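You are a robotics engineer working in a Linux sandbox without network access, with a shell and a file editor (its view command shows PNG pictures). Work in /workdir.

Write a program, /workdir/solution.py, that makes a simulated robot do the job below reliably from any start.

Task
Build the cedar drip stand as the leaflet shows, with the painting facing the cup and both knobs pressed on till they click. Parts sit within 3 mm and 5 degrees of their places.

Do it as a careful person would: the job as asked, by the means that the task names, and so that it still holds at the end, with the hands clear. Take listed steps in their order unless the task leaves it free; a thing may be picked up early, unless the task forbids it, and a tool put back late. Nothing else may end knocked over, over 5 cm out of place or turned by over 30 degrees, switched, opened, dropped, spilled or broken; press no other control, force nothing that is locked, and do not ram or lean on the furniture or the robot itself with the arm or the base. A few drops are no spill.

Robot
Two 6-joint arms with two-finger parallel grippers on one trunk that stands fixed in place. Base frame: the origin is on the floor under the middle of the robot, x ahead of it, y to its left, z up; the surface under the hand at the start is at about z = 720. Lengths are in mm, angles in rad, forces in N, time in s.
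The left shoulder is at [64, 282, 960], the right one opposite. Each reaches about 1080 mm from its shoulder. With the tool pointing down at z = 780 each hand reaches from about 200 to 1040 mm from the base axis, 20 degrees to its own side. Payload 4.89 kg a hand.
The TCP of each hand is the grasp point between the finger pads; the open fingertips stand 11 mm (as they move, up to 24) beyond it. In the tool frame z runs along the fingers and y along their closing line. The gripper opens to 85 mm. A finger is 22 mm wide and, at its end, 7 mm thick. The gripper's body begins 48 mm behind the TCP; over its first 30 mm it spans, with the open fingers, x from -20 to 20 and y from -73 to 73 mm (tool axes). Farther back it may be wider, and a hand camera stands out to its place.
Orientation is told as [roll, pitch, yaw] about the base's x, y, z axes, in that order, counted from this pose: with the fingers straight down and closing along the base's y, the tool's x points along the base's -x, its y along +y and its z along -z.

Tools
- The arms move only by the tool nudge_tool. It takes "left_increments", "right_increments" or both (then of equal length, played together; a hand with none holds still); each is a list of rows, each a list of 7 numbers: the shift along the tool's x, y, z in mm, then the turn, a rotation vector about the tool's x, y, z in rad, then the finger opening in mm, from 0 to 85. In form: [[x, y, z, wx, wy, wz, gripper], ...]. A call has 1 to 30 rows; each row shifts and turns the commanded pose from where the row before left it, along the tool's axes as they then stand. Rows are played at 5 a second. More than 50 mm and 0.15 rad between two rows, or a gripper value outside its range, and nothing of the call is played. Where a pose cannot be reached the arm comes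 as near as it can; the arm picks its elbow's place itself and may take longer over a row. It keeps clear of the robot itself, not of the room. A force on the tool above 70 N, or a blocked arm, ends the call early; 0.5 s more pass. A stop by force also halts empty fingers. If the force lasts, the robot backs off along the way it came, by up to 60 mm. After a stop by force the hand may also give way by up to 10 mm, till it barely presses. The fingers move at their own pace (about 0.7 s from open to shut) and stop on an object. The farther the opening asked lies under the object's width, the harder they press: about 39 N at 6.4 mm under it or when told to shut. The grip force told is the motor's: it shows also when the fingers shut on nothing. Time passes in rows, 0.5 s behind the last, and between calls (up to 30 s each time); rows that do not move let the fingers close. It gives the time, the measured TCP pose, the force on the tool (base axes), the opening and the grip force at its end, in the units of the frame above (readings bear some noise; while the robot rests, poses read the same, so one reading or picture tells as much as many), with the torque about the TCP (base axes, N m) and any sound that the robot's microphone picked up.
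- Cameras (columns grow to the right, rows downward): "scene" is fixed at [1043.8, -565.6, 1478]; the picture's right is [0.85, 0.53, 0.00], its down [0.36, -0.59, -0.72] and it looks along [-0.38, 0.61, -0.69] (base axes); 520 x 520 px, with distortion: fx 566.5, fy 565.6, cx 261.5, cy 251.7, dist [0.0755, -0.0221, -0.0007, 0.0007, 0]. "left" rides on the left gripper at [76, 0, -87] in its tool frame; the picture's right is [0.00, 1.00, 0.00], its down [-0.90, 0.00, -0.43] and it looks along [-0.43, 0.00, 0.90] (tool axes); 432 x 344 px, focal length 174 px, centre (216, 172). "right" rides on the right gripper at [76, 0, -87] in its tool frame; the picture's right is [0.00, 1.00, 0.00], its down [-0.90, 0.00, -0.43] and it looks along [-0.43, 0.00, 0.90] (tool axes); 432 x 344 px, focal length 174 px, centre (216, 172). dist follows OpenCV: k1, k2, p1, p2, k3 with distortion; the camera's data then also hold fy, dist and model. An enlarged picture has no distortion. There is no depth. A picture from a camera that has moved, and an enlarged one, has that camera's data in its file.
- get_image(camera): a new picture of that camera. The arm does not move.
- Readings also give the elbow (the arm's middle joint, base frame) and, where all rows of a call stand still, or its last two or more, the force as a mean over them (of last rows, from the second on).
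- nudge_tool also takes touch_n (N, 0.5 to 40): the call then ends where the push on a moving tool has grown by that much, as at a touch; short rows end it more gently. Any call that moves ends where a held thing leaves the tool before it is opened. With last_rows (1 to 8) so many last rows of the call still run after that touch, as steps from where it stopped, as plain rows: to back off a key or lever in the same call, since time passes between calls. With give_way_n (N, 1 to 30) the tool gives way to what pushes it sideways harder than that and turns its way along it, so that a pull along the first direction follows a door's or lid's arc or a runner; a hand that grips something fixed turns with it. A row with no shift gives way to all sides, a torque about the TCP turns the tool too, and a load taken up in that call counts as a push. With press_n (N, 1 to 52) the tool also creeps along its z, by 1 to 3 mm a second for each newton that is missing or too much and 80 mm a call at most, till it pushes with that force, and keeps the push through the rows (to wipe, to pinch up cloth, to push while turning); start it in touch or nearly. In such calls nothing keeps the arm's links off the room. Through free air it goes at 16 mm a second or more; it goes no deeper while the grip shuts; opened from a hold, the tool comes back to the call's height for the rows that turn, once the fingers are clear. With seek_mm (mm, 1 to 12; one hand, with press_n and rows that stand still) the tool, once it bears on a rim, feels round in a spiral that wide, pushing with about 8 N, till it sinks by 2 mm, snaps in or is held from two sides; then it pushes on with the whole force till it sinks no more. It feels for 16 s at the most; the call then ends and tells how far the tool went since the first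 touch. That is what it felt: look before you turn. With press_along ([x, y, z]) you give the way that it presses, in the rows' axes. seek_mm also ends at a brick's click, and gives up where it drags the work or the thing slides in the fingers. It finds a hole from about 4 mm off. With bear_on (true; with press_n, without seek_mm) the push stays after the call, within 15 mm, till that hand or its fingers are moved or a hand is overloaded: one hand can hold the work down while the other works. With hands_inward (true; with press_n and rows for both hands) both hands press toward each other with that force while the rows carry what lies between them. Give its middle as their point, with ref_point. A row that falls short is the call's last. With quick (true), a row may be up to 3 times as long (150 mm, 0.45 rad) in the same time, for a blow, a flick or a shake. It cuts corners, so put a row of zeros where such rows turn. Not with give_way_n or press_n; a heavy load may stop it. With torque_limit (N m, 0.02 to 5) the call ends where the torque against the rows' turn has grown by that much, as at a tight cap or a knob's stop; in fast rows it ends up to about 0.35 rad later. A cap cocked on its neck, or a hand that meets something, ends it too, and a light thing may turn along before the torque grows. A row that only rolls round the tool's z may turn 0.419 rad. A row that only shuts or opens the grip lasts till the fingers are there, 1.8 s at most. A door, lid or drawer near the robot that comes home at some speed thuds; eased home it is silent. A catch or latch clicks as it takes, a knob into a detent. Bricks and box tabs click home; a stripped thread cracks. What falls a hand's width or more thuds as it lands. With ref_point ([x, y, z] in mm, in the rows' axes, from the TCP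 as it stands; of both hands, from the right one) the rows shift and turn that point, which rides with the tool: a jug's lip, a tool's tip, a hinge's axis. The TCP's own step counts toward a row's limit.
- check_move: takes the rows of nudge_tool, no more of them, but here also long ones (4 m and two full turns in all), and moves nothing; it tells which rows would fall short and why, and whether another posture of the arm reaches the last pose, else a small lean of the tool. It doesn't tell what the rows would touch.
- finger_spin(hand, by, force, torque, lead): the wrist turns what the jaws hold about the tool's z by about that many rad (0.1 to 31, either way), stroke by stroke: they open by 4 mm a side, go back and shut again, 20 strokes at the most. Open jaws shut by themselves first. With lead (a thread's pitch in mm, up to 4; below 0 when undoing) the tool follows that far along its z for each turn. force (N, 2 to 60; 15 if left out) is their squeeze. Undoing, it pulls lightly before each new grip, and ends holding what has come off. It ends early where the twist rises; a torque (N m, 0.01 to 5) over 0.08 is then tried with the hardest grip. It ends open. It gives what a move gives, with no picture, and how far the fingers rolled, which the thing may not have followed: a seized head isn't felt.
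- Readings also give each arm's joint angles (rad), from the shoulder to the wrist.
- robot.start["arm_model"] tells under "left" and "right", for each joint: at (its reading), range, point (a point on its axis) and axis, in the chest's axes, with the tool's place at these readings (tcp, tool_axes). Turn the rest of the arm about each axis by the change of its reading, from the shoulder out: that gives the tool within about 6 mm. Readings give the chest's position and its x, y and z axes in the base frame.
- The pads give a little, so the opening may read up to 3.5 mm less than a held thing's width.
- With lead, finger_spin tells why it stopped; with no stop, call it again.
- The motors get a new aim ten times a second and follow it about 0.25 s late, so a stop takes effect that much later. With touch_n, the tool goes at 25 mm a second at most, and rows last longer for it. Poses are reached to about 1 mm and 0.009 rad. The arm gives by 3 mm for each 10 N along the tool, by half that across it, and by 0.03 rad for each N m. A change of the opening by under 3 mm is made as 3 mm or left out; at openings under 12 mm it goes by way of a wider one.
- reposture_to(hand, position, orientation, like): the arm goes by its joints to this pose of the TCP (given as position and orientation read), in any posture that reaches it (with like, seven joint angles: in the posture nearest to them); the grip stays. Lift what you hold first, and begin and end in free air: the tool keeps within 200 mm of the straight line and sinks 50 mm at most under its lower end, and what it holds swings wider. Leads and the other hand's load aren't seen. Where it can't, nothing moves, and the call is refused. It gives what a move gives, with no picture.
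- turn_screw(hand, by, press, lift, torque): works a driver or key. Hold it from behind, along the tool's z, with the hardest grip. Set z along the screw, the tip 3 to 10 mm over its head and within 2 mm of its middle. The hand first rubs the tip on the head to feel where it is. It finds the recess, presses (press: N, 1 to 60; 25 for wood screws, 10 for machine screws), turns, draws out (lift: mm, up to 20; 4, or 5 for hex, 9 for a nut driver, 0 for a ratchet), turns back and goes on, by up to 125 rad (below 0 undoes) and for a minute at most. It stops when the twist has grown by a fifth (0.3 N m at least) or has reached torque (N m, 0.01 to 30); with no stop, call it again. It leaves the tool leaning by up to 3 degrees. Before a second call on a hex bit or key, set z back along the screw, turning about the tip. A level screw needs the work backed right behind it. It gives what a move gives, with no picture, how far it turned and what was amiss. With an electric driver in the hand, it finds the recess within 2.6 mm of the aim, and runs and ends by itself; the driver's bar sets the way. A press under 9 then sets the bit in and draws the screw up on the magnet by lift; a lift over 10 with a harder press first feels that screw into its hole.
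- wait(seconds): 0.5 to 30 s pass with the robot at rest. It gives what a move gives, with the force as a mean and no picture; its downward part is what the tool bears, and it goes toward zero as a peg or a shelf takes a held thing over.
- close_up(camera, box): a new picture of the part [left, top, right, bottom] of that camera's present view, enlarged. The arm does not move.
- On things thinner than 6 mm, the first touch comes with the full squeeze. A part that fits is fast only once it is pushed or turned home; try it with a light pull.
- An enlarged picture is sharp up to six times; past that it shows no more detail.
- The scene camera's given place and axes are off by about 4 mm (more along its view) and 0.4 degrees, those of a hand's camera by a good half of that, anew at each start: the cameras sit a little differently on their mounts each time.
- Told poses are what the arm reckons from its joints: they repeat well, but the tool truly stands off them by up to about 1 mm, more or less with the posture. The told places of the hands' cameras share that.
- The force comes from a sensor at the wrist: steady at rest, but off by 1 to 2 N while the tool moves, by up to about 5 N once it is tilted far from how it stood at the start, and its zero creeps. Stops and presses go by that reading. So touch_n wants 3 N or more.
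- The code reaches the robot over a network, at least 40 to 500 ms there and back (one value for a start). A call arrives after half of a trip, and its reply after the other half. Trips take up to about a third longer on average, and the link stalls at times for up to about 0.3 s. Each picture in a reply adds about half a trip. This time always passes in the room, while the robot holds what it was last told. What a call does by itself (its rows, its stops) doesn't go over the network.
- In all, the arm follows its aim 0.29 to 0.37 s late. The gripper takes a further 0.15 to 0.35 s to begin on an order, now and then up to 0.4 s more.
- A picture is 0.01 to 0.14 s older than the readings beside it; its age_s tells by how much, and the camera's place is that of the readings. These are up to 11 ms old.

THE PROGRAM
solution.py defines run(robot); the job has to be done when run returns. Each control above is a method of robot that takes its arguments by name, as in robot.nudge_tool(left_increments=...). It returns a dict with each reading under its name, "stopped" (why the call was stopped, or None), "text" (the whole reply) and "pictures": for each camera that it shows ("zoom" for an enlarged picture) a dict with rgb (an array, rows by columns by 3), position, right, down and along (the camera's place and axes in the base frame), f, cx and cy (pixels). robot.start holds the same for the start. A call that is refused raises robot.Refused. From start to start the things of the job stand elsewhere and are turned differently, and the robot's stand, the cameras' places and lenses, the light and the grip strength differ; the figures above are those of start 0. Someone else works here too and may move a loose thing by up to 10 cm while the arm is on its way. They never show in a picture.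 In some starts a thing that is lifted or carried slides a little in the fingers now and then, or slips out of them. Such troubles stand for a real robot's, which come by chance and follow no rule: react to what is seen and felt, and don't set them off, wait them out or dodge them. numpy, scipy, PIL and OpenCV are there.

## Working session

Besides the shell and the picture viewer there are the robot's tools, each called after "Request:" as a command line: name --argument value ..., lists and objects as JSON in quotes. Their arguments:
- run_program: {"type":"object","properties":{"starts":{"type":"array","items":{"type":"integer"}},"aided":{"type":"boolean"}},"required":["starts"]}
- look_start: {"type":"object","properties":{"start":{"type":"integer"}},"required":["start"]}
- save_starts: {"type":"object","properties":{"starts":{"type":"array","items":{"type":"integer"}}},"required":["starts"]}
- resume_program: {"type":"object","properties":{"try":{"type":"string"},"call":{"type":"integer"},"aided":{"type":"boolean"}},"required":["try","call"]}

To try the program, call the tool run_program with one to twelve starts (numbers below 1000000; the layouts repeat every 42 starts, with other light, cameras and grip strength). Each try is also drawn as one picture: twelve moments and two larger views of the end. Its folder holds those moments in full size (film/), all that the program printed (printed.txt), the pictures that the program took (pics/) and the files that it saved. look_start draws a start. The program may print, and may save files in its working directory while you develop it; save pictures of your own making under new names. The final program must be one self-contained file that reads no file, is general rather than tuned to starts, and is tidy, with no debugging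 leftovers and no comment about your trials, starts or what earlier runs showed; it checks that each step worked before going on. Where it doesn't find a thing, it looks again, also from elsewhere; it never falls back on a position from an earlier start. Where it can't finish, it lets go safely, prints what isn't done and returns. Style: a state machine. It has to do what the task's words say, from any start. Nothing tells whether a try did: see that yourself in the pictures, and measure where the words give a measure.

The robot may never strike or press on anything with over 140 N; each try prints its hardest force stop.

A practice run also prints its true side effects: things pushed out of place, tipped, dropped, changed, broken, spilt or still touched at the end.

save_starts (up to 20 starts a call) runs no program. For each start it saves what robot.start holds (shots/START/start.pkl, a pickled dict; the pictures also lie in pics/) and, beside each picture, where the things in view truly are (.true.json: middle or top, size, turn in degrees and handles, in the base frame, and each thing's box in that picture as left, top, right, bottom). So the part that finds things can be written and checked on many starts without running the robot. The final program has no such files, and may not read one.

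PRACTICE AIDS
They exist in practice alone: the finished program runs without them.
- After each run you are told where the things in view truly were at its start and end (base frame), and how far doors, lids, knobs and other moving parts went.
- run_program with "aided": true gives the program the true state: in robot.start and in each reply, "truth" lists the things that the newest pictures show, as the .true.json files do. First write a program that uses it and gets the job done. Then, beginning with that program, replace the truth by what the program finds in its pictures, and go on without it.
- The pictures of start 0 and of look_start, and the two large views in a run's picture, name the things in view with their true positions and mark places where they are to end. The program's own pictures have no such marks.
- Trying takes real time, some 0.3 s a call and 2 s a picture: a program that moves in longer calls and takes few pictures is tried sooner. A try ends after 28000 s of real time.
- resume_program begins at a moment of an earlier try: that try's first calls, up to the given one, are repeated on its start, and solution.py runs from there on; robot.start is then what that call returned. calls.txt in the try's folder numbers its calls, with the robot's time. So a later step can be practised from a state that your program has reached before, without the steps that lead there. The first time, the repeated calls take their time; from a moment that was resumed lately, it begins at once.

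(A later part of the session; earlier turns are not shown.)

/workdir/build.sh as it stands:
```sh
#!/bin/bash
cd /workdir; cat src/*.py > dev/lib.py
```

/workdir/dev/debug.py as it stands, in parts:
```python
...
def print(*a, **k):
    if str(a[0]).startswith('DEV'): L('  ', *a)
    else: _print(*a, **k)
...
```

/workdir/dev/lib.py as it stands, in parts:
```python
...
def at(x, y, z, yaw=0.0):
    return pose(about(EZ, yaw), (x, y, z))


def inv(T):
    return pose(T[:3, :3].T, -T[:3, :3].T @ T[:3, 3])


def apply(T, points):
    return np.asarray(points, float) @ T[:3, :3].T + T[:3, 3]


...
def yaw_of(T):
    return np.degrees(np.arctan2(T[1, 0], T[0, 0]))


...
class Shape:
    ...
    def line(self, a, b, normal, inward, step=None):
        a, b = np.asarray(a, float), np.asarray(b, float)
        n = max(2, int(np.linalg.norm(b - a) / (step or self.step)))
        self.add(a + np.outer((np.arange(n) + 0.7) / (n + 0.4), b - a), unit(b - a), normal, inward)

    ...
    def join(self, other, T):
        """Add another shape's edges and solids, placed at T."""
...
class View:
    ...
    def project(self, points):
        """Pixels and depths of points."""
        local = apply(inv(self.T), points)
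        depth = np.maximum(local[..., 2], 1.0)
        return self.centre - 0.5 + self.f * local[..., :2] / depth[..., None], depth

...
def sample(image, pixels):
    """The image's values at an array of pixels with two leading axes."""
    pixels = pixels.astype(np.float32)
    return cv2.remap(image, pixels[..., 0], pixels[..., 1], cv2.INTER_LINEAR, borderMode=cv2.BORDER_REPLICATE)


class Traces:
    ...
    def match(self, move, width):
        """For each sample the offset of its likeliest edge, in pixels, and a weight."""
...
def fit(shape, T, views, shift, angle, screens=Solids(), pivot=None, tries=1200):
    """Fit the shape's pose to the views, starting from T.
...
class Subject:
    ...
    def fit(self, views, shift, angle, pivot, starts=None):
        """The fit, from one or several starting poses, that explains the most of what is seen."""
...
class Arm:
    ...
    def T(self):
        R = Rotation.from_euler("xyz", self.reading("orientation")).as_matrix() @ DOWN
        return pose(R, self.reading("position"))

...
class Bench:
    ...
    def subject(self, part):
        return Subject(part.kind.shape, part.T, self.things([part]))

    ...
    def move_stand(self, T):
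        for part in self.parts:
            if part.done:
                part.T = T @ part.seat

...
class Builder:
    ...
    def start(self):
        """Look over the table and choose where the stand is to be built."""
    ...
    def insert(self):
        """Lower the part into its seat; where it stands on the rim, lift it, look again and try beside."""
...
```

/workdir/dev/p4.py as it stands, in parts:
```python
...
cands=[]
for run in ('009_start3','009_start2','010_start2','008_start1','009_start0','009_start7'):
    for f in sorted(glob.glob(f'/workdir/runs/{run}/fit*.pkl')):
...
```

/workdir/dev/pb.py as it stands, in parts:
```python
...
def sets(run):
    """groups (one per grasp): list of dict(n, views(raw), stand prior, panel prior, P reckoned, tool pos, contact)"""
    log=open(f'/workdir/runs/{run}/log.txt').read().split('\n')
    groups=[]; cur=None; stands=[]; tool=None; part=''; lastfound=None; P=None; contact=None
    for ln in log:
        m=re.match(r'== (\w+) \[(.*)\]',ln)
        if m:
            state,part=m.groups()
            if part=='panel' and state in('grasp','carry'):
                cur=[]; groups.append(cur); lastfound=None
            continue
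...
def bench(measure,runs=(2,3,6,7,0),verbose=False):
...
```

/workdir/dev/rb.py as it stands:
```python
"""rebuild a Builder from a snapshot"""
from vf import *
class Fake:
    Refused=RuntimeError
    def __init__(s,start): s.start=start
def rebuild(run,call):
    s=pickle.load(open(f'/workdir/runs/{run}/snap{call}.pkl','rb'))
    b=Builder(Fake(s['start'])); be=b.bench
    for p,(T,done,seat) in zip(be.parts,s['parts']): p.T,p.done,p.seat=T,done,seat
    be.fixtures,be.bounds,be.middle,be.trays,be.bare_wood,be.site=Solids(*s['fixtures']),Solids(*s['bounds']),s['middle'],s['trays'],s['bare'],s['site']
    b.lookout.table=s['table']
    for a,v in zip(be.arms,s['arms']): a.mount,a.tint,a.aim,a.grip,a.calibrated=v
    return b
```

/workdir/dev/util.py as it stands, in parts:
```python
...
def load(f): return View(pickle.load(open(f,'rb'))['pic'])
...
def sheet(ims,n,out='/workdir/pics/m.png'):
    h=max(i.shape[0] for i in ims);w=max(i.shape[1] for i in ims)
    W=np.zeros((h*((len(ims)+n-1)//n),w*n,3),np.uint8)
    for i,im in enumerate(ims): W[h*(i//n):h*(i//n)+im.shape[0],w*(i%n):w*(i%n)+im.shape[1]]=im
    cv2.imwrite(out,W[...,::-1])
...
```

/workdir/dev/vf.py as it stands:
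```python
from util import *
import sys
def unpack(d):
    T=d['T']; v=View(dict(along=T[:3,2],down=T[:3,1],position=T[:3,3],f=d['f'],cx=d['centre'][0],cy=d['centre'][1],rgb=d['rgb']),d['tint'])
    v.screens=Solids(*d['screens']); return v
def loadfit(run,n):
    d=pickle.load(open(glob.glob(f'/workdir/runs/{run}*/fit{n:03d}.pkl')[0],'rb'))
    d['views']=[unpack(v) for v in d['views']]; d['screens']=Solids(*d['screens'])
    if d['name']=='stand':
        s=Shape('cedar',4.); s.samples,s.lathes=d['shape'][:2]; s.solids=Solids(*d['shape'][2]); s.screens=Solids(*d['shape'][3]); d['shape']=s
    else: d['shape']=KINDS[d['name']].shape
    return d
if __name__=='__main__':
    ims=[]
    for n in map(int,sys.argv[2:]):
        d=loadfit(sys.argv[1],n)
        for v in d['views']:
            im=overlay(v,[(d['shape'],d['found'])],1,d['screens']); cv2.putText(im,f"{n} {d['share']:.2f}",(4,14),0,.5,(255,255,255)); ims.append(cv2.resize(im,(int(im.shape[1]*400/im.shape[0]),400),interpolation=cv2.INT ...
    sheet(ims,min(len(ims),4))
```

Request:
resume_program --try "009_start13" --call 131 --aided true

```text
start 13: the program ran to its end; ended at 365 s after 27 calls; force stops 0; side effects: drip post2 is still touched; picture: runs/013_start13/film.png
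truly, at the start (base frame, mm): cedar stand base middle [747.0, -113.0, 732.0], turned -9.0 degrees; grooved post middle [699.0, -444.0, 756.0], turned 91.0 degrees; grooved post middle [698.0, -381.0, 756.0], turned 91.0 degrees; painted panel middle [625.0, -293.0, 788.0], turned -179.0 degrees; little blue cup middle [556.0, 240.0, 757.0], turned -173.0 degrees; cedar top board middle [746.0, 130.0, 747.0], turned 91.0 degrees; new coffee sock middle [587.0, 87.0, 786.0], turned -179.0 degrees; dark knob middle [756.0, -262.0, 740.0], turned -84.0 degrees; dark knob middle [630.0, -192.0, 732.0], turned -109.0 degrees; post board middle [687.0, -362.0, 735.0], turned 91.0 degrees; sock board middle [676.0, 128.0, 769.0], turned 91.0 degrees; drip stand leaflet middle [430.0, -123.0, 853.0], turned 91.0 degrees
truly, at the end (base frame, mm): cedar stand base middle [651.0, -117.0, 732.0], turned -138.0 degrees; grooved post middle [711.0, -91.0, 824.0], turned -138.0 degrees; grooved post middle [618.0, -172.0, 851.0], turned 40.0 degrees; painted panel middle [625.0, -293.0, 788.0], turned -179.0 degrees; little blue cup middle [556.0, 240.0, 757.0], turned -173.0 degrees; cedar top board middle [746.0, 130.0, 747.0], turned 91.0 degrees; new coffee sock middle [587.0, 87.0, 786.0], turned -179.0 degrees; dark knob middle [752.0, -263.0, 740.0], turned -157.0 degrees; dark knob middle [637.0, -615.0, 732.0], turned 177.0 degrees; drip stand leaflet middle [430.0, -123.0, 853.0], turned 91.0 degrees; post board middle [687.0, -362.0, 735.0], turned 91.0 degrees; sock board middle [676.0, 128.0, 769.0], turned 91.0 degrees
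before [666. -50. 871.] [([711.0, -91.0, 824.0], 0, -138.0), ([687.0, -362.0, 735.0], 0, 91.0)]
30 [537.9 -93.2 890.3]
0 [664. -50. 944.] [([711.0, -91.0, 824.0], 0, -138.0), ([687.0, -362.0, 735.0], 0, 91.0)]
3 [657. -48. 992.] [([711.0, -91.0, 824.0], 0, -138.0), ([687.0, -362.0, 735.0], 0, 91.0)]
6 [638. -69. 975.] [([711.0, -91.0, 824.0], 0, -138.0), ([687.0, -362.0, 735.0], 0, 91.0)]
9 [616. -81. 964.] [([711.0, -91.0, 824.0], 0, -138.0), ([687.0, -362.0, 735.0], 0, 91.0)]
12 [591. -85. 961.] [([711.0, -91.0, 824.0], 0, -138.0), ([687.0, -362.0, 735.0], 0, 91.0)]
15 [564. -83. 966.] [([711.0, -91.0, 824.0], 0, -138.0), ([687.0, -362.0, 735.0], 0, 91.0)]
18 [537. -76. 982.] [([711.0, -91.0, 824.0], 0, -138.0), ([687.0, -362.0, 735.0], 0, 91.0)]
21 [ 511.  -68. 1008.] [([711.0, -91.0, 824.0], 0, -138.0), ([687.0, -362.0, 735.0], 0, 91.0)]
24 [524. -80. 962.] [([711.0, -91.0, 824.0], 0, -138.0), ([687.0, -362.0, 735.0], 0, 91.0)]
27 [538. -93. 890.] [([711.0, -91.0, 824.0], 0, -138.0), ([687.0, -362.0, 735.0], 0, 91.0)]
back [666. -50. 872.] [([711.0, -91.0, 824.0], 0, -138.0), ([687.0, -362.0, 735.0], 0, 91.0)]
fast [538. -93. 891.] [([711.0, -91.0, 824.0], 0, -138.0), ([687.0, -362.0, 735.0], 0, 91.0)]
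```

```bash
cd /workdir && cat > solution.py <<'E'
def run(robot):
    def show(r):
        print(r['clock'], [(t['centre'], t['tilt'], t['yaw']) for t in r['truth'] if t['name'] == 'grooved post'])
    s = robot.start
    print(s['text'][:700])
    for k in range(3):
        show(dict(robot.get_image(camera='scene'), clock=k))
E
```

```text
(no output)
```

Request:
resume_program --try "009_start13" --call 133 --aided true

```text
start 13: the program ran to its end; ended at 341 s after 3 calls; force stops 0; side effects: drip post2 is still touched; picture: runs/014_start13/film.png
truly, at the start (base frame, mm): cedar stand base middle [747.0, -113.0, 732.0], turned -9.0 degrees; grooved post middle [699.0, -444.0, 756.0], turned 91.0 degrees; grooved post middle [698.0, -381.0, 756.0], turned 91.0 degrees; painted panel middle [625.0, -293.0, 788.0], turned -179.0 degrees; little blue cup middle [556.0, 240.0, 757.0], turned -173.0 degrees; cedar top board middle [746.0, 130.0, 747.0], turned 91.0 degrees; new coffee sock middle [587.0, 87.0, 786.0], turned -179.0 degrees; dark knob middle [756.0, -262.0, 740.0], turned -84.0 degrees; dark knob middle [630.0, -192.0, 732.0], turned -109.0 degrees; post board middle [687.0, -362.0, 735.0], turned 91.0 degrees; sock board middle [676.0, 128.0, 769.0], turned 91.0 degrees; drip stand leaflet middle [430.0, -123.0, 853.0], turned 91.0 degrees
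truly, at the end (base frame, mm): cedar stand base middle [651.0, -117.0, 732.0], turned -138.0 degrees; grooved post middle [711.0, -91.0, 824.0], turned -138.0 degrees; grooved post middle [618.0, -172.0, 851.0], turned 40.0 degrees; painted panel middle [625.0, -293.0, 788.0], turned -179.0 degrees; little blue cup middle [556.0, 240.0, 757.0], turned -173.0 degrees; cedar top board middle [746.0, 130.0, 747.0], turned 91.0 degrees; new coffee sock middle [587.0, 87.0, 786.0], turned -179.0 degrees; dark knob middle [752.0, -263.0, 740.0], turned -157.0 degrees; dark knob middle [637.0, -615.0, 732.0], turned 177.0 degrees; drip stand leaflet middle [430.0, -123.0, 853.0], turned 91.0 degrees; post board middle [687.0, -362.0, 735.0], turned 91.0 degrees; sock board middle [676.0, 128.0, 769.0], turned 91.0 degrees
clock: 339.7
left_position: [537.9, -93.3, 890.2]
left_orientation: [-0.523, -0.042, 1.593]
left_ft_force: [-0.3, -0.7, -0.5]
left_ft_torque: [0.09, -0.1, 0.07]
left_opening: 72.8
left_finger_force: 0.0
left_joint angles: [0.761, 0.567, 0.0, 1.709, 2.639, 1.958, 2.271]
left_elbow: [221.0, 256.9, 1317.9]
right_position: [625.5, -180.1, 879.8]
right_orientation: [0.031, -1.224, 2.245]
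right_ft_force: [1.0, 3.1, -1.6]
right_ft_torque: [-0.02, 0.16, 0.4]
right_opening: 24.1
right_finger_force: 43.3
right_joint angles: [-0.094, 0.841, 0.0, 1.241, 0.979, 0.859, -2.812]
right_elbow: [376.0, -443.0, 1243.1]
left joints allow a turn about the tool's z of: [5.236, -0.698]
chest position: [-0.1, 0.0, 9
0 [([711.0, -91.0, 824.0], 0, -138.0), ([618.0, -172.0, 851.0], 1, 40.0)]
1 [([711.0, -91.0, 824.0], 0, -138.0), ([618.0, -172.0, 851.0], 1, 40.0)]
2 [([711.0, -91.0, 824.0], 0, -138.0), ([618.0, -172.0, 851.0], 1, 40.0)]
```

```bash
cd /workdir && sed -n '186,232p' runs/009_start13/log.txt | sed 's/ stopped in row \([0-9]*\).*/ STOP\1/; s/  */ /g' | cut -c1-140; python dev/vf.py 009_start13 39 40 42 43 45 46
```

```text
 135 t=341.2 nudge r n=1 p=[ 624.4 -182.1 873.2] F=[ 1.3 2.7 -1.1] o=24.1 
 136 t=342.3 nudge r n=1 p=[ 624.5 -181.9 873.1] F=[ 1.4 2.6 -1.2] o=24.1 
 137 t=343.4 nudge r n=1 p=[ 625.5 -182.3 872.9] F=[ 1.4 3.3 -1.6] o=24.1 
 138 t=344.4 nudge r n=1 p=[ 624.5 -181.7 872.7] F=[ 1.4 3.2 -1.3] o=24.1 
 139 t=345.6 nudge r n=1 p=[ 625.4 -182.3 872.5] F=[ 1.4 2.2 -1.2] o=24.1 
 140 t=346.6 nudge r n=1 p=[ 624.1 -182.4 872.5] F=[ 1.5 3.5 -1.2] o=24.1 
 141 t=349.5 nudge r n=11 {'touch_n': 6.0} p=[ 624.8 -182.3 853.1] F=[1.2 3.3 1.3] o=24.1 STOP11
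 DEV short 0.7
== release [second post] call 141 cpu 96
 142 t=351.0 nudge r n=1 p=[ 624.8 -182.4 853.1] F=[ 1.1 2.9 -0.1] o=36.0 
 143 t=352.9 nudge r n=5 p=[ 658.2 -221.1 872.3] F=[ 0.8 3.4 -0.4] o=36.0 
== check [second post] call 143 cpu 96
 fit#42 stand views 1 share 0.19 n 826 moved [ 0.1 -0.14 -0.17] [-0. -0.06 -0.49] 0.1s
 fit#43 stand views 1 share 0.30 n 639 moved [-0.39 -0.17 0. ] [ 0.07 0.03 -0.5 ] 0.1s
 fit#44 post views 0 share 0.00 n 0 moved [ 0. 0. -0.] [0. 0. 0.] 0.0s
 DEV sits second post 0.00 0.00 [0. 0. 0.]
 146 t=357.0 nudge l n=5 p=[ 535.4 -146.8 1003.3] F=[-0.5 -0.2 -1. ] o=72.8 
 148 t=361.9 nudge l n=17 p=[590.6 -2.8 924.8] F=[1.8 0.5 0.1] o=72.8 
 fit#45 stand views 1 share 0.34 n 431 moved [ 0.61 -0.11 -0.16] [ 0.03 -0.09 -0.58] 0.1s
 fit#46 stand views 1 share 0.65 n 98 moved [ 0.12 -0.59 0. ] [ 0.03 0. -0.21] 0.0s
 fit#47 post views 1 share 0.81 n 545 moved [0.2 0.38 0.13] [-1.03 0.27 -0.59] 0.1s
 DEV sits second post 0.30 0.81 [-0.2 -1.1 0.1]
== next_step [second post] call 149 cpu 98
== locate [panel] call 149 cpu 98
 150 t=366.5 nudge l n=16 p=[ 470.2 441. 1159.8] F=[-1. 0.3 -0.1] o=72.8 
 151 t=369.2 nudge r n=7 p=[ 666.1 -329.5 930.4] F=[0.4 1.5 0.3] o=36.0 
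 153 t=374.6 nudge r n=20 p=[ 537.5 -196.6 903.6] F=[0.4 1.3 0.3] o=36.0 
 fit#48 panel views 2 share 0.85 n 561 moved [-1.35 0.46 -0.27] [-0.26 -0.1 0.06] 0.3s
 at [ 625.1 -293.2 727.7] yaw -178.7 z [ 0. -0.01 1. ]
== choose_way [panel] call 154 cpu 99
 plan right cost 0.00 final True mating True grasp [ 0. 0. 120.] z [ 0. 0. -1.] x [ 1. -0. 0.] goal [ 663.9 -132.3 740. ] yaw -138.2 z [0. 0
== grasp [panel] call 154 cpu 99
 155 t=376.6 nudge r n=1 p=[ 537.4 -196.6 903.7] F=[0.3 1.1 0.1] o=22.0 
 156 t=382.7 nudge r n=26 p=[ 625.2 -294.3 902.8] F=[0.4 0.7 1.7] o=22.0 
 fit#49 panel views 1 share 0.98 n 158 moved [ 0.35 -0.57 0.39] [ 0.19 -0.15 0.08] 0.0s
 158 t=386.9 nudge r n=14 {'touch_n': 5.0} p=[ 625.5 -293.6 847.9] F=[0.4 0.8 1.7] o=22.0 
 159 t=388.6 nudge r n=1 p=[ 625.4 -293.7 847.8] F=[0.5 0.5 1.8] o=5.9 
 160 t=390.0 nudge r n=3 p=[ 625. -293.7 882.6] F=[-0.1 0.6 0.6] o=5.9 
 fit#50 panel views 1 share 0.98 n 112 moved [ 0.44 -0.25 0.38] [0.09 0.03 0.05] 0.0s
 fit#51 panel views 1 share 0.98 n 112 moved [ 0.61 -0.21 1.24] [0.08 0.13 0.03] 0.1s
== carry [panel] call 161 cpu 100
 162 t=396.0 nudge r n=22 p=[ 663.7 -132.2 1054.7] F=[0.3 0.7 0.4] o=5.9 
== align [panel] call 162 cpu 100
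 164 t=401.1 nudge l n=15 p=[ 700.4 14. 1113.6] F=[ 1.2 1.7 -0.8] o=72.8 
 fit#52 stand views 1 share 0.44 n 572 moved [-0.84 1.36 -0.07] [-0.25 -0.06 0.01] 0.1s
 fit#53 stand views 1 share 0.38 n 875 moved [-0.33 1.39 -0.04] [-0.31 -0.24 -0.33] 0.1s
 fit#54 panel views 1 share 0.96 n 112 moved [ 0.11 -0.06 0.06] [ 0. 0.27 -0.11] 0.0s
```

View /workdir/pics/m.png

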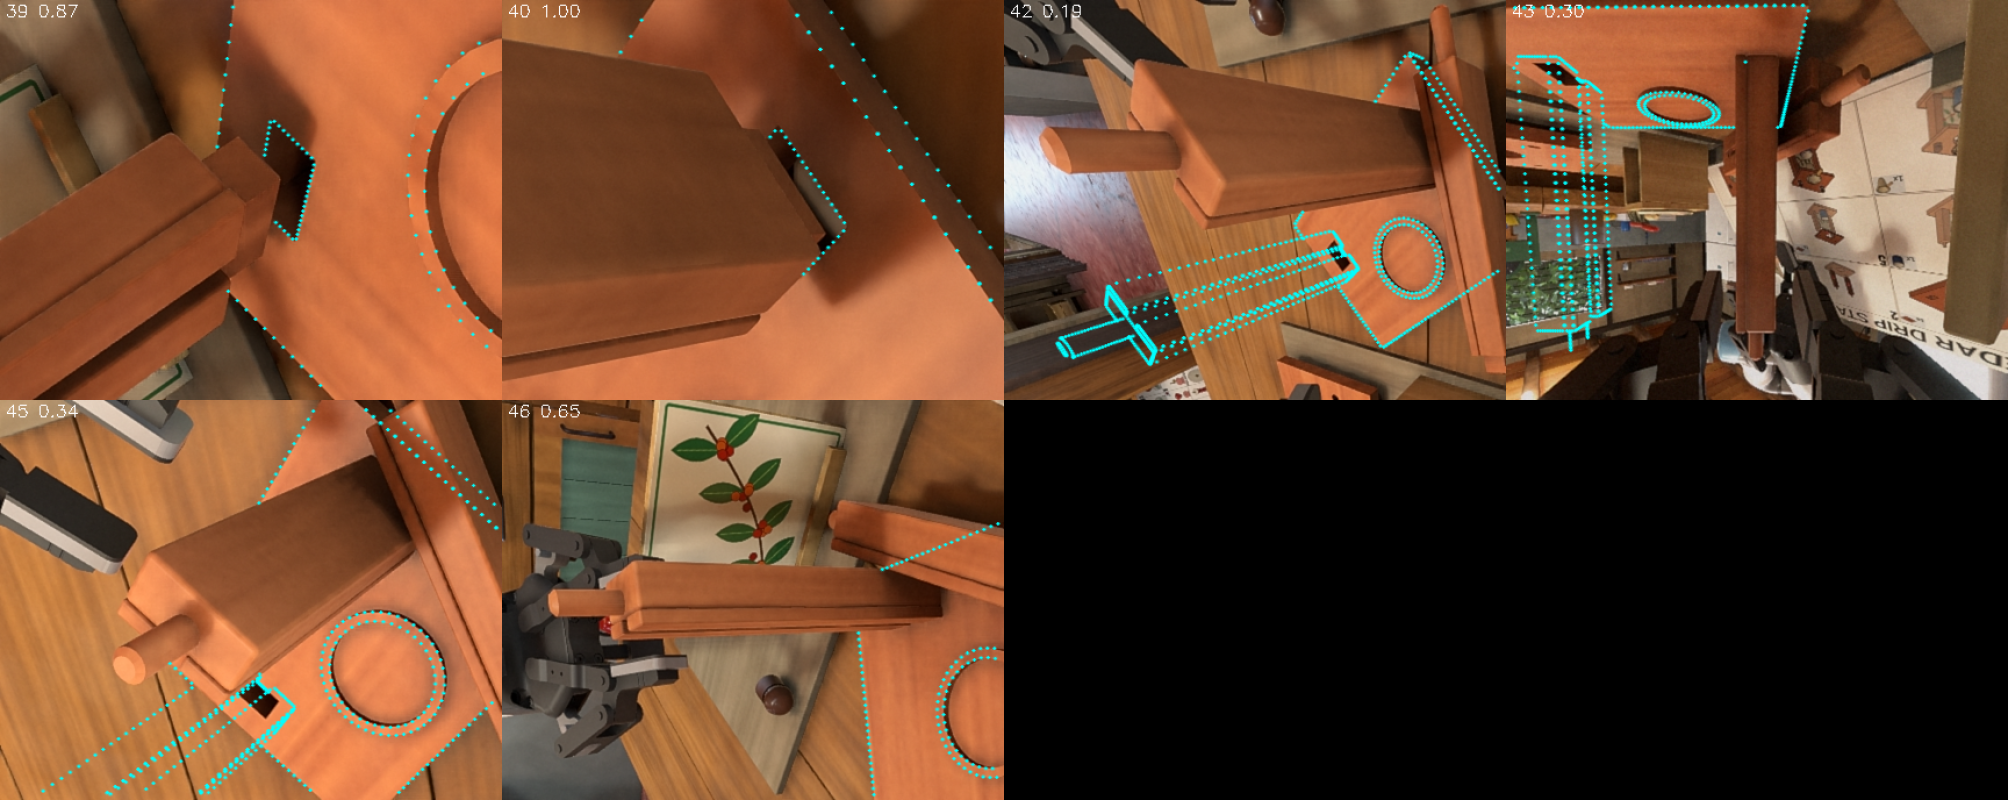

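```bash
cd /workdir && cat > solution.py <<'E'
def run(robot):
    def show(tag):
        r = robot.get_image(camera='scene')
        print(tag, [(t['centre'], t['tilt'], t['yaw']) for t in r['truth'] if t['name'] == 'grooved post'])
    show('141')
    robot.nudge_tool(right_increments=[[0, 0, 0, 0, 0, 0, 36.0]])
    show('open')
    for k in range(5):
        robot.nudge_tool(right_increments=[[0, 0, -11, 0, 0, 0, 36.0]])
        show(k)
E
```

```text
(no output)
```

Request:
resume_program --try "009_start13" --call 141 --aided true

```text
start 13: the program ran to its end; ended at 358 s after 13 calls; force stops 0; side effects: none; picture: runs/015_start13/film.png
truly, at the start (base frame, mm): cedar stand base middle [747.0, -113.0, 732.0], turned -9.0 degrees; grooved post middle [699.0, -444.0, 756.0], turned 91.0 degrees; grooved post middle [698.0, -381.0, 756.0], turned 91.0 degrees; painted panel middle [625.0, -293.0, 788.0], turned -179.0 degrees; little blue cup middle [556.0, 240.0, 757.0], turned -173.0 degrees; cedar top board middle [746.0, 130.0, 747.0], turned 91.0 degrees; new coffee sock middle [587.0, 87.0, 786.0], turned -179.0 degrees; dark knob middle [756.0, -262.0, 740.0], turned -84.0 degrees; dark knob middle [630.0, -192.0, 732.0], turned -109.0 degrees; post board middle [687.0, -362.0, 735.0], turned 91.0 degrees; sock board middle [676.0, 128.0, 769.0], turned 91.0 degrees; drip stand leaflet middle [430.0, -123.0, 853.0], turned 91.0 degrees
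truly, at the end (base frame, mm): cedar stand base middle [651.0, -117.0, 732.0], turned -138.0 degrees; grooved post middle [575.0, -138.0, 760.0], turned 16.0 degrees; grooved post middle [618.0, -174.0, 824.0], turned 41.0 degrees; painted panel middle [625.0, -293.0, 788.0], turned -179.0 degrees; little blue cup middle [556.0, 240.0, 757.0], turned -173.0 degrees; cedar top board middle [746.0, 130.0, 747.0], turned 91.0 degrees; new coffee sock middle [587.0, 87.0, 786.0], turned -179.0 degrees; dark knob middle [752.0, -263.0, 740.0], turned -157.0 degrees; dark knob middle [637.0, -615.0, 732.0], turned 177.0 degrees; drip stand leaflet middle [429.0, -123.0, 853.0], turned 91.0 degrees; post board middle [687.0, -362.0, 735.0], turned 91.0 degrees; sock board middle [676.0, 128.0, 769.0], turned 91.0 degrees
141 [([575.0, -138.0, 760.0], 90, 16.0), ([618.0, -174.0, 825.0], 0, 41.0)]
open [([575.0, -138.0, 760.0], 90, 16.0), ([618.0, -174.0, 824.0], 0, 41.0)]
0 [([575.0, -138.0, 760.0], 90, 16.0), ([618.0, -174.0, 824.0], 0, 41.0)]
1 [([575.0, -138.0, 760.0], 90, 16.0), ([618.0, -174.0, 824.0], 0, 41.0)]
2 [([575.0, -138.0, 760.0], 90, 16.0), ([618.0, -174.0, 824.0], 0, 41.0)]
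3 [([575.0, -138.0, 760.0], 90, 16.0), ([618.0, -174.0, 824.0], 0, 41.0)]
4 [([575.0, -138.0, 760.0], 90, 16.0), ([618.0, -174.0, 824.0], 0, 41.0)]
```

```bash
cd /workdir && cat > solution.py <<'E'
import numpy as np
from scipy.spatial.transform import Rotation
def run(robot):
    def show(tag):
        r = robot.get_image(camera='scene')
        print(tag, [(t['centre'], t['tilt'], t['yaw']) for t in r['truth'] if t['name'] == 'grooved post' or 'base' in t['name']])
    show('140')
    R = Rotation.from_euler("xyz", robot.start['right_orientation']).as_matrix() @ np.diag([-1.0, 1.0, -1.0])
    d = R.T @ np.array([0, 0, -2.5])
    for k in range(9):
        r = robot.nudge_tool(right_increments=[[*map(float, d), 0, 0, 0, 15.0]], touch_n=6.0)
        show(str(r['right_position'][2]) + str(r['right_ft_force']))
E
```

```text
(no output)
```

Request:
resume_program --try "009_start13" --call 140 --aided true

```text
start 13: the program ran to its end; ended at 359 s after 19 calls; force stops 0; side effects: drip post2 is still touched; picture: runs/016_start13/film.png
truly, at the start (base frame, mm): cedar stand base middle [747.0, -113.0, 732.0], turned -9.0 degrees; grooved post middle [699.0, -444.0, 756.0], turned 91.0 degrees; grooved post middle [698.0, -381.0, 756.0], turned 91.0 degrees; painted panel middle [625.0, -293.0, 788.0], turned -179.0 degrees; little blue cup middle [556.0, 240.0, 757.0], turned -173.0 degrees; cedar top board middle [746.0, 130.0, 747.0], turned 91.0 degrees; new coffee sock middle [587.0, 87.0, 786.0], turned -179.0 degrees; dark knob middle [756.0, -262.0, 740.0], turned -84.0 degrees; dark knob middle [630.0, -192.0, 732.0], turned -109.0 degrees; post board middle [687.0, -362.0, 735.0], turned 91.0 degrees; sock board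 middle [676.0, 128.0, 769.0], turned 91.0 degrees; drip stand leaflet middle [430.0, -123.0, 853.0], turned 91.0 degrees
truly, at the end (base frame, mm): cedar stand base middle [651.0, -118.0, 732.0], turned -138.0 degrees; grooved post middle [710.0, -91.0, 824.0], turned -138.0 degrees; grooved post middle [618.0, -174.0, 825.0], turned 41.0 degrees; painted panel middle [625.0, -293.0, 788.0], turned -179.0 degrees; little blue cup middle [556.0, 240.0, 757.0], turned -173.0 degrees; cedar top board middle [746.0, 130.0, 747.0], turned 91.0 degrees; new coffee sock middle [587.0, 87.0, 786.0], turned -179.0 degrees; dark knob middle [752.0, -263.0, 740.0], turned -157.0 degrees; dark knob middle [637.0, -615.0, 732.0], turned 177.0 degrees; drip stand leaflet middle [430.0, -123.0, 853.0], turned 91.0 degrees; post board middle [687.0, -362.0, 735.0], turned 91.0 degrees; sock board middle [676.0, 128.0, 769.0], turned 91.0 degrees
140 [([651.0, -117.0, 732.0], 0, -138.0), ([711.0, -91.0, 824.0], 0, -138.0), ([617.0, -174.0, 844.0], 1, 41.0)]
870.3[0.8, 3.1, -1.2] [([651.0, -117.0, 732.0], 0, -138.0), ([711.0, -91.0, 824.0], 0, -138.0), ([617.0, -174.0, 842.0], 1, 41.0)]
868.7[1.7, 3.6, -1.0] [([651.0, -117.0, 732.0], 0, -138.0), ([711.0, -91.0, 824.0], 0, -138.0), ([618.0, -174.0, 840.0], 1, 41.0)]
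865.3[1.8, 3.5, -0.5] [([651.0, -118.0, 732.0], 0, -138.0), ([710.0, -91.0, 824.0], 0, -138.0), ([618.0, -174.0, 837.0], 0, 41.0)]
863.0[1.7, 3.5, -0.9] [([651.0, -118.0, 732.0], 0, -138.0), ([710.0, -91.0, 824.0], 0, -138.0), ([618.0, -174.0, 834.0], 0, 41.0)]
860.2[1.6, 3.5, -1.0] [([651.0, -118.0, 732.0], 0, -138.0), ([710.0, -91.0, 824.0], 0, -138.0), ([618.0, -174.0, 832.0], 0, 41.0)]
857.7[2.1, 3.5, -0.7] [([651.0, -118.0, 732.0], 0, -138.0), ([710.0, -91.0, 824.0], 0, -138.0), ([618.0, -174.0, 829.0], 0, 41.0)]
855.6[1.8, 3.3, -0.7] [([651.0, -118.0, 732.0], 0, -138.0), ([710.0, -91.0, 824.0], 0, -138.0), ([618.0, -174.0, 827.0], 0, 41.0)]
853.1[1.2, 3.7, 2.1] [([651.0, -118.0, 732.0], 0, -138.0), ([710.0, -91.0, 824.0], 0, -138.0), ([618.0, -174.0, 825.0], 0, 41.0)]
853.2[1.7, 4.2, 1.1] [([651.0, -118.0, 732.0], 0, -138.0), ([710.0, -91.0, 824.0], 0, -138.0), ([618.0, -174.0, 825.0], 0, 41.0)]
```

```bash
cd /workdir && cat > solution.py <<'E'
import numpy as np
from scipy.spatial.transform import Rotation
def run(robot):
    def show(tag):
        r = robot.get_image(camera='scene')
        print(tag, [(t['centre'], t['tilt'], t['yaw']) for t in r['truth'] if t['name'] == 'grooved post' or 'base' in t['name']])
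    R = Rotation.from_euler("xyz", robot.start['right_orientation']).as_matrix() @ np.diag([-1.0, 1.0, -1.0])
    d = R.T @ np.array([0, 0, -2.32])
    def go(n, s=1, **k):
        r = robot.nudge_tool(right_increments=[[*map(float, s * d), 0, 0, 0, 15.0]] * n, **k)
        show(str(r['clock']) + ' ' + str(r['right_position']) + str(r['right_ft_force']))
    robot.wait(seconds=10)
    go(11, touch_n=6.0)
    for k in range(2):
        go(9, -1)
        go(11, touch_n=6.0)
E
```

```text
(no output)
```

Request:
resume_program --try "009_start13" --call 140 --aided true

```text
start 13: the program ran to its end; ended at 373 s after 11 calls; force stops 0; side effects: drip post2 is still touched; picture: runs/017_start13/film.png
truly, at the start (base frame, mm): cedar stand base middle [747.0, -113.0, 732.0], turned -9.0 degrees; grooved post middle [699.0, -444.0, 756.0], turned 91.0 degrees; grooved post middle [698.0, -381.0, 756.0], turned 91.0 degrees; painted panel middle [625.0, -293.0, 788.0], turned -179.0 degrees; little blue cup middle [556.0, 240.0, 757.0], turned -173.0 degrees; cedar top board middle [746.0, 130.0, 747.0], turned 91.0 degrees; new coffee sock middle [587.0, 87.0, 786.0], turned -179.0 degrees; dark knob middle [756.0, -262.0, 740.0], turned -84.0 degrees; dark knob middle [630.0, -192.0, 732.0], turned -109.0 degrees; post board middle [687.0, -362.0, 735.0], turned 91.0 degrees; sock board middle [676.0, 128.0, 769.0], turned 91.0 degrees; drip stand leaflet middle [430.0, -123.0, 853.0], turned 91.0 degrees
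truly, at the end (base frame, mm): cedar stand base middle [650.0, -118.0, 732.0], turned -138.0 degrees; grooved post middle [710.0, -92.0, 824.0], turned -139.0 degrees; grooved post middle [617.0, -174.0, 825.0], turned 41.0 degrees; painted panel middle [625.0, -293.0, 788.0], turned -179.0 degrees; little blue cup middle [556.0, 240.0, 757.0], turned -173.0 degrees; cedar top board middle [746.0, 130.0, 747.0], turned 91.0 degrees; new coffee sock middle [587.0, 87.0, 786.0], turned -179.0 degrees; dark knob middle [752.0, -263.0, 740.0], turned -157.0 degrees; dark knob middle [637.0, -615.0, 732.0], turned 177.0 degrees; drip stand leaflet middle [430.0, -123.0, 853.0], turned 91.0 degrees; post board middle [687.0, -362.0, 735.0], turned 91.0 degrees; sock board middle [676.0, 128.0, 769.0], turned 91.0 degrees
360.2 [624.7, -182.3, 852.9][1.8, 3.8, -0.1] [([651.0, -117.0, 732.0], 0, -138.0), ([710.0, -91.0, 824.0], 0, -138.0), ([618.0, -174.0, 825.0], 0, 41.0)]
363.1 [624.4, -181.9, 874.2][1.2, 3.2, -1.5] [([651.0, -118.0, 732.0], 0, -138.0), ([710.0, -91.0, 824.0], 0, -139.0), ([618.0, -174.0, 846.0], 0, 41.0)]
366.5 [624.6, -181.9, 853.1][1.1, 3.9, 0.7] [([651.0, -118.0, 732.0], 0, -138.0), ([710.0, -91.0, 824.0], 0, -139.0), ([618.0, -174.0, 825.0], 0, 41.0)]
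369.4 [624.0, -182.3, 873.8][1.1, 2.8, -1.7] [([650.0, -118.0, 732.0], 0, -138.0), ([710.0, -92.0, 824.0], 0, -139.0), ([617.0, -174.0, 845.0], 0, 41.0)]
372.6 [624.1, -182.1, 853.0][0.1, 3.5, 1.5] [([650.0, -118.0, 732.0], 0, -138.0), ([710.0, -92.0, 824.0], 0, -139.0), ([617.0, -174.0, 825.0], 0, 41.0)]
```

```bash
cd /workdir && cat dev/vf.py | head -40; ls runs/009_start7/survey* runs/009_start13/survey* | tr '\n' ' '; cat > dev/ortho.py <<'E'
from rb import *
import sys
def loadviews(path):
    return [unpack(v) for v in pickle.load(open(path,'rb'))]
E
```

```text
from util import *
import sys
def unpack(d):
    T=d['T']; v=View(dict(along=T[:3,2],down=T[:3,1],position=T[:3,3],f=d['f'],cx=d['centre'][0],cy=d['centre'][1],rgb=d['rgb']),d['tint'])
    v.screens=Solids(*d['screens']); return v
def loadfit(run,n):
    d=pickle.load(open(glob.glob(f'/workdir/runs/{run}*/fit{n:03d}.pkl')[0],'rb'))
    d['views']=[unpack(v) for v in d['views']]; d['screens']=Solids(*d['screens'])
    if d['name']=='stand':
        s=Shape('cedar',4.); s.samples,s.lathes=d['shape'][:2]; s.solids=Solids(*d['shape'][2]); s.screens=Solids(*d['shape'][3]); d['shape']=s
    else: d['shape']=KINDS[d['name']].shape
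    return d
if __name__=='__main__':
    ims=[]
    for n in map(int,sys.argv[2:]):
        d=loadfit(sys.argv[1],n)
        for v in d['views']:
            im=overlay(v,[(d['shape'],d['found'])],1,d['screens']); cv2.putText(im,f"{n} {d['share']:.2f}",(4,14),0,.5,(255,255,255)); ims.append(cv2.resize(im,(int(im.shape[1]*400/im.shape[0]),400),interpolation=cv2.INTER_AREA))
    sheet(ims,min(len(ims),4))
runs/009_start13/survey1.pkl runs/009_start13/survey2.pkl runs/009_start13/survey3.pkl runs/009_start13/survey4.pkl runs/009_start13/survey5.pkl runs/009_start13/survey6.pkl runs/009_start13/survey7.pkl runs/009_start13/survey8.pkl runs/009_start13/survey9.pkl runs/009_start7/survey1.pkl runs/009_start7/survey10.pkl runs/009_start7/survey11.pkl runs/009_start7/survey2.pkl runs/009_start7/survey3.pkl runs/009_start7/survey4.pkl runs/009_start7/survey5.pkl runs/009_start7/survey6.pkl runs/009_start7/survey7.pkl runs/009_start7/survey8.pkl runs/009_start7/survey9.pkl 
```

```bash
cd /workdir/dev && cat > ortho.py <<'E'
from rb import *
def loadviews(run,n): return [unpack(v) for v in pickle.load(open(f'/workdir/runs/{run}/survey{n}.pkl','rb'))]
if __name__=='__main__':
    b=rebuild('009_start7',621); vs=loadviews('009_start7',6); tray=b.bench.trays[1]
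    g=np.stack(np.meshgrid(np.arange(-170,170,.5),np.arange(130,-130,-.5)),-1)
    ims=[]
    for v in vs[:3]:
        P=apply(tray,np.insert(g,2,12,-1)); im=sample(v.rgb,v.project(P)[0]).astype(np.uint8).copy()
        for x in range(-150,151,50): cv2.putText(im,str(x),(int((x+170)*2),12),0,.4,(255,255,255)); cv2.line(im,(int((x+170)*2),0),(int((x+170)*2),520),(0,255,255),1) if x in(0,50,100) else None
        for y in range(-100,101,50): cv2.putText(im,str(y),(0,int((130-y)*2)),0,.4,(255,255,255)); cv2.line(im,(0,int((130-y)*2)),(680,int((130-y)*2)),(0,255,255),1) if abs(y)==50 else None
        ims.append(im)
    sheet(ims,3)
E
python ortho.py
```

```text
(no output)
```

View /workdir/pics/m.png

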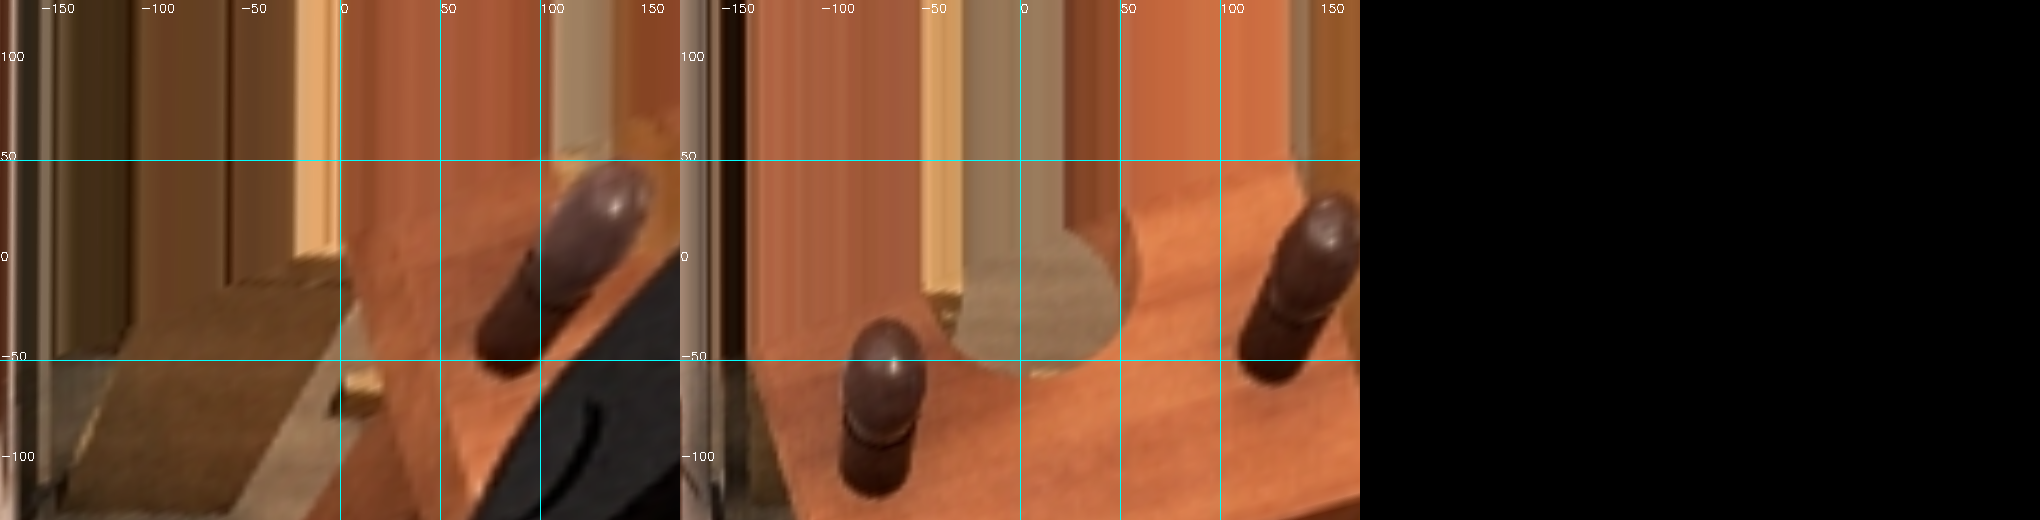

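```bash
cd /workdir/dev && sed -i "s/loadviews('009_start7',6)/loadviews('009_start7',7)/" ortho.py && python ortho.py
```

```text
(no output)
```

View /workdir/pics/m.png

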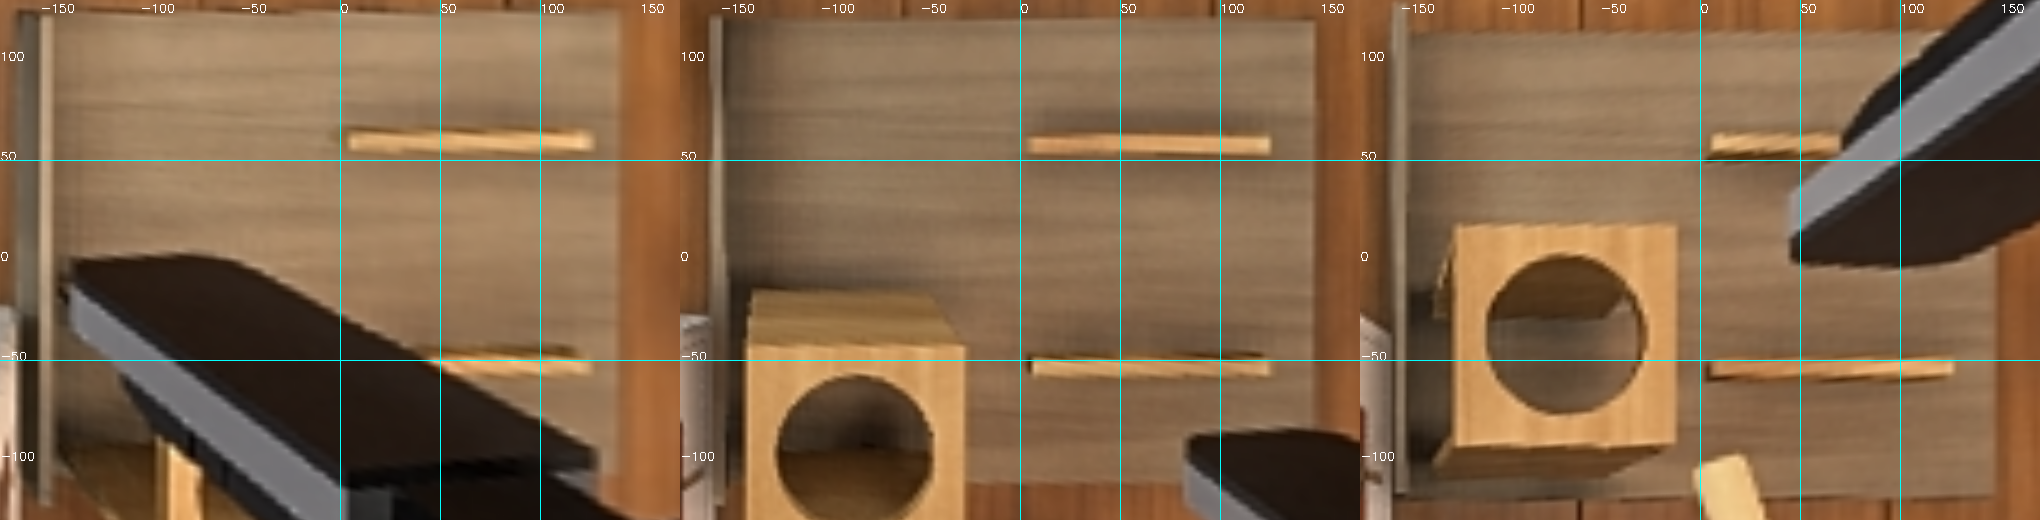

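```bash
cd /workdir && ./build.sh && cd dev && cat > aud.py <<'E'
from ortho import *
import re
def audit(b,views,shift):
    be=b.bench; out=[]
    for p in be.parts:
        if p.done:
            f=be.subject(p).fit(views,shift,0.5,p.kind.middle); out.append(f'{p.name[:9]}:{f.share:.2f}/{f.count}')
    return ' '.join(out)
def fix(b):
    be=b.bench; T=be.base.T; be.move_stand(at(*T[:2,3],740,yaw_of(T)))
for run,call,ns in (('009_start13',149,(2,3,4)),('009_start7',489,(3,4,5,6)),('009_start7',292,(2,)),('009_start0',267,(3,)),('009_start6',150,(2,3))):
    b=rebuild(run,call); fix(b)
    for n in ns: vs=loadviews(run,n); print(run,'survey',n,len(vs),audit(b,vs,3.0))
for run in ('009_start13','009_start3','009_start0'):
    call=None; state=''; fits=[]
    for l in open(f'/workdir/runs/{run}/log.txt'):
        m=re.match(r'== (\w+) \[(.*)\] call (\d+)',l)
        if m:
            state=m[1]+' '+m[2]; fits=[]; k=0
            if m[1]=='next_step': call=int(m[3]); b=rebuild(run,call); 
        m=re.match(r'\s+fit#(\d+) stand views 1 ',l)
        if m and state.split()[0] in('align','check'):
            fits.append(int(m[1]))
            if len(fits)==2 and call<210+(300 if run!='009_start13' else 0):
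                fix(b); vs=[]
                for n in fits:
                    d=loadfit(run,n); v=d['views'][0]; v.T=b.bench.base.T@inv(d['found'])@v.T; vs.append(v)
                part=next((p for p in b.bench.parts if p.name==state.split(' ',1)[1]))
                d=loadfit(run,fits[1]+1); part.T=b.bench.base.T@inv(loadfit(run,fits[1])['found'])@d['found']
                print(run[4:],state,audit(b,vs,1.5))
E
python aud.py 2>&1 | cut -c1-190
```

```text
009_start13 survey 2 2 base:0.68/566 first pos:0.12/543 second po:0.52/549
009_start13 survey 3 2 base:0.64/660 first pos:0.12/546 second po:0.53/563
009_start13 survey 4 2 base:0.64/602 first pos:0.16/520 second po:0.57/467
009_start7 survey 3 6 base:0.77/1057 first pos:0.58/487 second po:0.51/571 panel:0.54/317 cup:0.25/763 top board:0.10/1074 first kno:0.11/150 second kn:0.21/300
009_start7 survey 4 2 base:0.66/465 first pos:0.59/140 second po:0.42/330 panel:0.00/0 cup:0.00/0 top board:0.75/310 first kno:0.74/79 second kn:0.85/109
009_start7 survey 5 2 base:0.72/411 first pos:0.67/145 second po:0.42/294 panel:0.00/0 cup:0.83/54 top board:0.72/466 first kno:0.84/76 second kn:0.89/76
009_start7 survey 6 2 base:0.65/454 first pos:0.68/164 second po:0.49/336 panel:0.00/0 cup:0.00/0 top board:0.75/300 first kno:0.78/79 second kn:0.80/162
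009_start7 survey 2 2 base:0.75/515 first pos:0.44/276 second po:0.54/181
009_start0 survey 3 2 base:0.69/581 first pos:0.55/385 second po:0.40/163 panel:0.66/58 cup:0.64/384 top board:0.81/312
009_start6 survey 2 2 base:0.61/629 first pos:0.56/451 second po:0.58/640
009_start6 survey 3 2 base:0.58/613 first pos:0.61/439 second po:0.51/411
start13 align first post base:0.89/563
start13 check first post base:0.86/515
start13 align second post base:0.60/519 first pos:0.67/1111
start13 check second post base:0.64/473 first pos:0.05/998
start13 align panel base:0.77/226 first pos:0.04/476 second po:0.53/755
start13 align panel base:0.76/303 first pos:0.08/581 second po:0.60/761
start13 align panel base:0.81/209 first pos:0.02/415 second po:0.57/609
start13 align panel base:0.80/219 first pos:0.01/503 second po:0.59/517
start3 align first post base:0.93/612
start3 check first post base:0.94/236
start3 align second post base:0.85/464 first pos:0.62/639
start3 check second post base:0.85/368 first pos:0.66/372
start3 align panel base:0.71/128 first pos:0.64/1054 second po:0.62/607
start3 align panel base:0.82/314 first pos:0.64/792 second po:0.61/455
start3 check panel base:0.89/195 first pos:0.75/393 second po:0.61/497
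start3 align cup base:0.84/180 first pos:0.62/78 second po:0.77/192 panel:0.84/54
start3 check cup base:0.75/137 first pos:0.70/75 second po:0.89/146 panel:0.00/0
start3 align top board base:0.85/10 first pos:0.56/592 second po:0.60/492 panel:0.87/216 cup:0.91/28
start3 check top board base:0.88/89 first pos:0.68/311 second po:0.57/179 panel:0.88/133 cup:0.51/53
start3 align first knob base:0.00/0 first pos:0.78/121 second po:0.00/0 panel:0.00/0 cup:0.00/0 top board:0.92/243
start3 check first knob base:0.00/0 first pos:0.00/0 second po:0.00/0 panel:0.00/0 cup:0.00/0 top board:0.93/89
start3 align second knob base:0.00/0 first pos:0.00/0 second po:0.77/59 panel:0.00/0 cup:0.00/0 top board:0.96/95 first kno:0.00/0
start3 check second knob base:0.75/12 first pos:0.00/0 second po:0.00/0 panel:0.00/0 cup:0.00/0 top board:0.81/161 first kno:0.00/0
start3 align sock base:0.77/8 first pos:0.66/84 second po:0.00/0 panel:0.38/74 cup:0.86/6 top board:0.98/271 first kno:0.86/92 second kn:0.89/84
start3 align sock base:0.68/8 first pos:0.62/85 second po:0.00/0 panel:0.37/75 cup:1.00/5 top board:0.97/268 first kno:0.86/101 second kn:0.89/85
start3 check sock base:0.85/93 first pos:0.45/25 second po:0.58/121 panel:0.53/82 cup:0.68/187 top board:0.85/220 first kno:0.82/178 second kn:0.93/118
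start0 align first post base:0.91/387
start0 check first post base:0.90/438
start0 align second post base:0.74/508 first pos:0.65/723
start0 check second post base:0.87/237 first pos:0.76/200
start0 align panel base:0.81/202 first pos:0.55/666 second po:0.58/421
start0 align panel base:0.89/338 first pos:0.61/1095 second po:0.66/667
start0 align panel base:0.83/395 first pos:0.61/793 second po:0.61/553
start0 check panel base:0.93/224 first pos:0.77/352 second po:0.80/631
start0 align cup base:0.86/189 first pos:0.62/84 second po:0.74/195 panel:0.84/148
start0 check cup base:0.74/136 first pos:0.77/85 second po:0.77/148 panel:0.86/63
start0 align top board base:0.83/90 first pos:0.54/718 second po:0.58/448 panel:0.74/138 cup:0.78/180
start0 check top board base:0.93/34 first pos:0.58/184 second po:0.57/159 panel:0.43/28 cup:0.69/245
start0 align first knob base:0.70/8 first pos:0.81/148 second po:0.73/49 panel:0.00/0 cup:0.59/16 top board:0.94/294
start0 align first knob base:0.00/0 first pos:0.68/118 second po:0.58/69 panel:0.59/9 cup:0.00/0 top board:0.88/215
start0 check first knob base:0.65/13 first pos:0.00/0 second po:0.00/0 panel:0.00/0 cup:0.00/0 top board:0.90/112
start0 align second knob base:0.00/0 first pos:0.00/0 second po:0.74/125 panel:0.72/12 cup:0.00/0 top board:0.76/156 first kno:0.00/0
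start0 check second knob base:0.13/10 first pos:0.11/6 second po:0.00/0 panel:0.00/0 cup:0.32/20 top board:0.94/81 first kno:0.85/47
start0 align sock base:0.40/29 first pos:0.57/95 second po:0.00/0 panel:0.49/73 cup:0.69/57 top board:0.93/305 first kno:0.80/162 second kn:0.90/99
start0 check sock base:0.84/121 first pos:0.64/124 second po:0.60/77 panel:0.52/71 cup:0.74/223 top board:0.90/221 first kno:0.95/94 second kn:0.77/96
```

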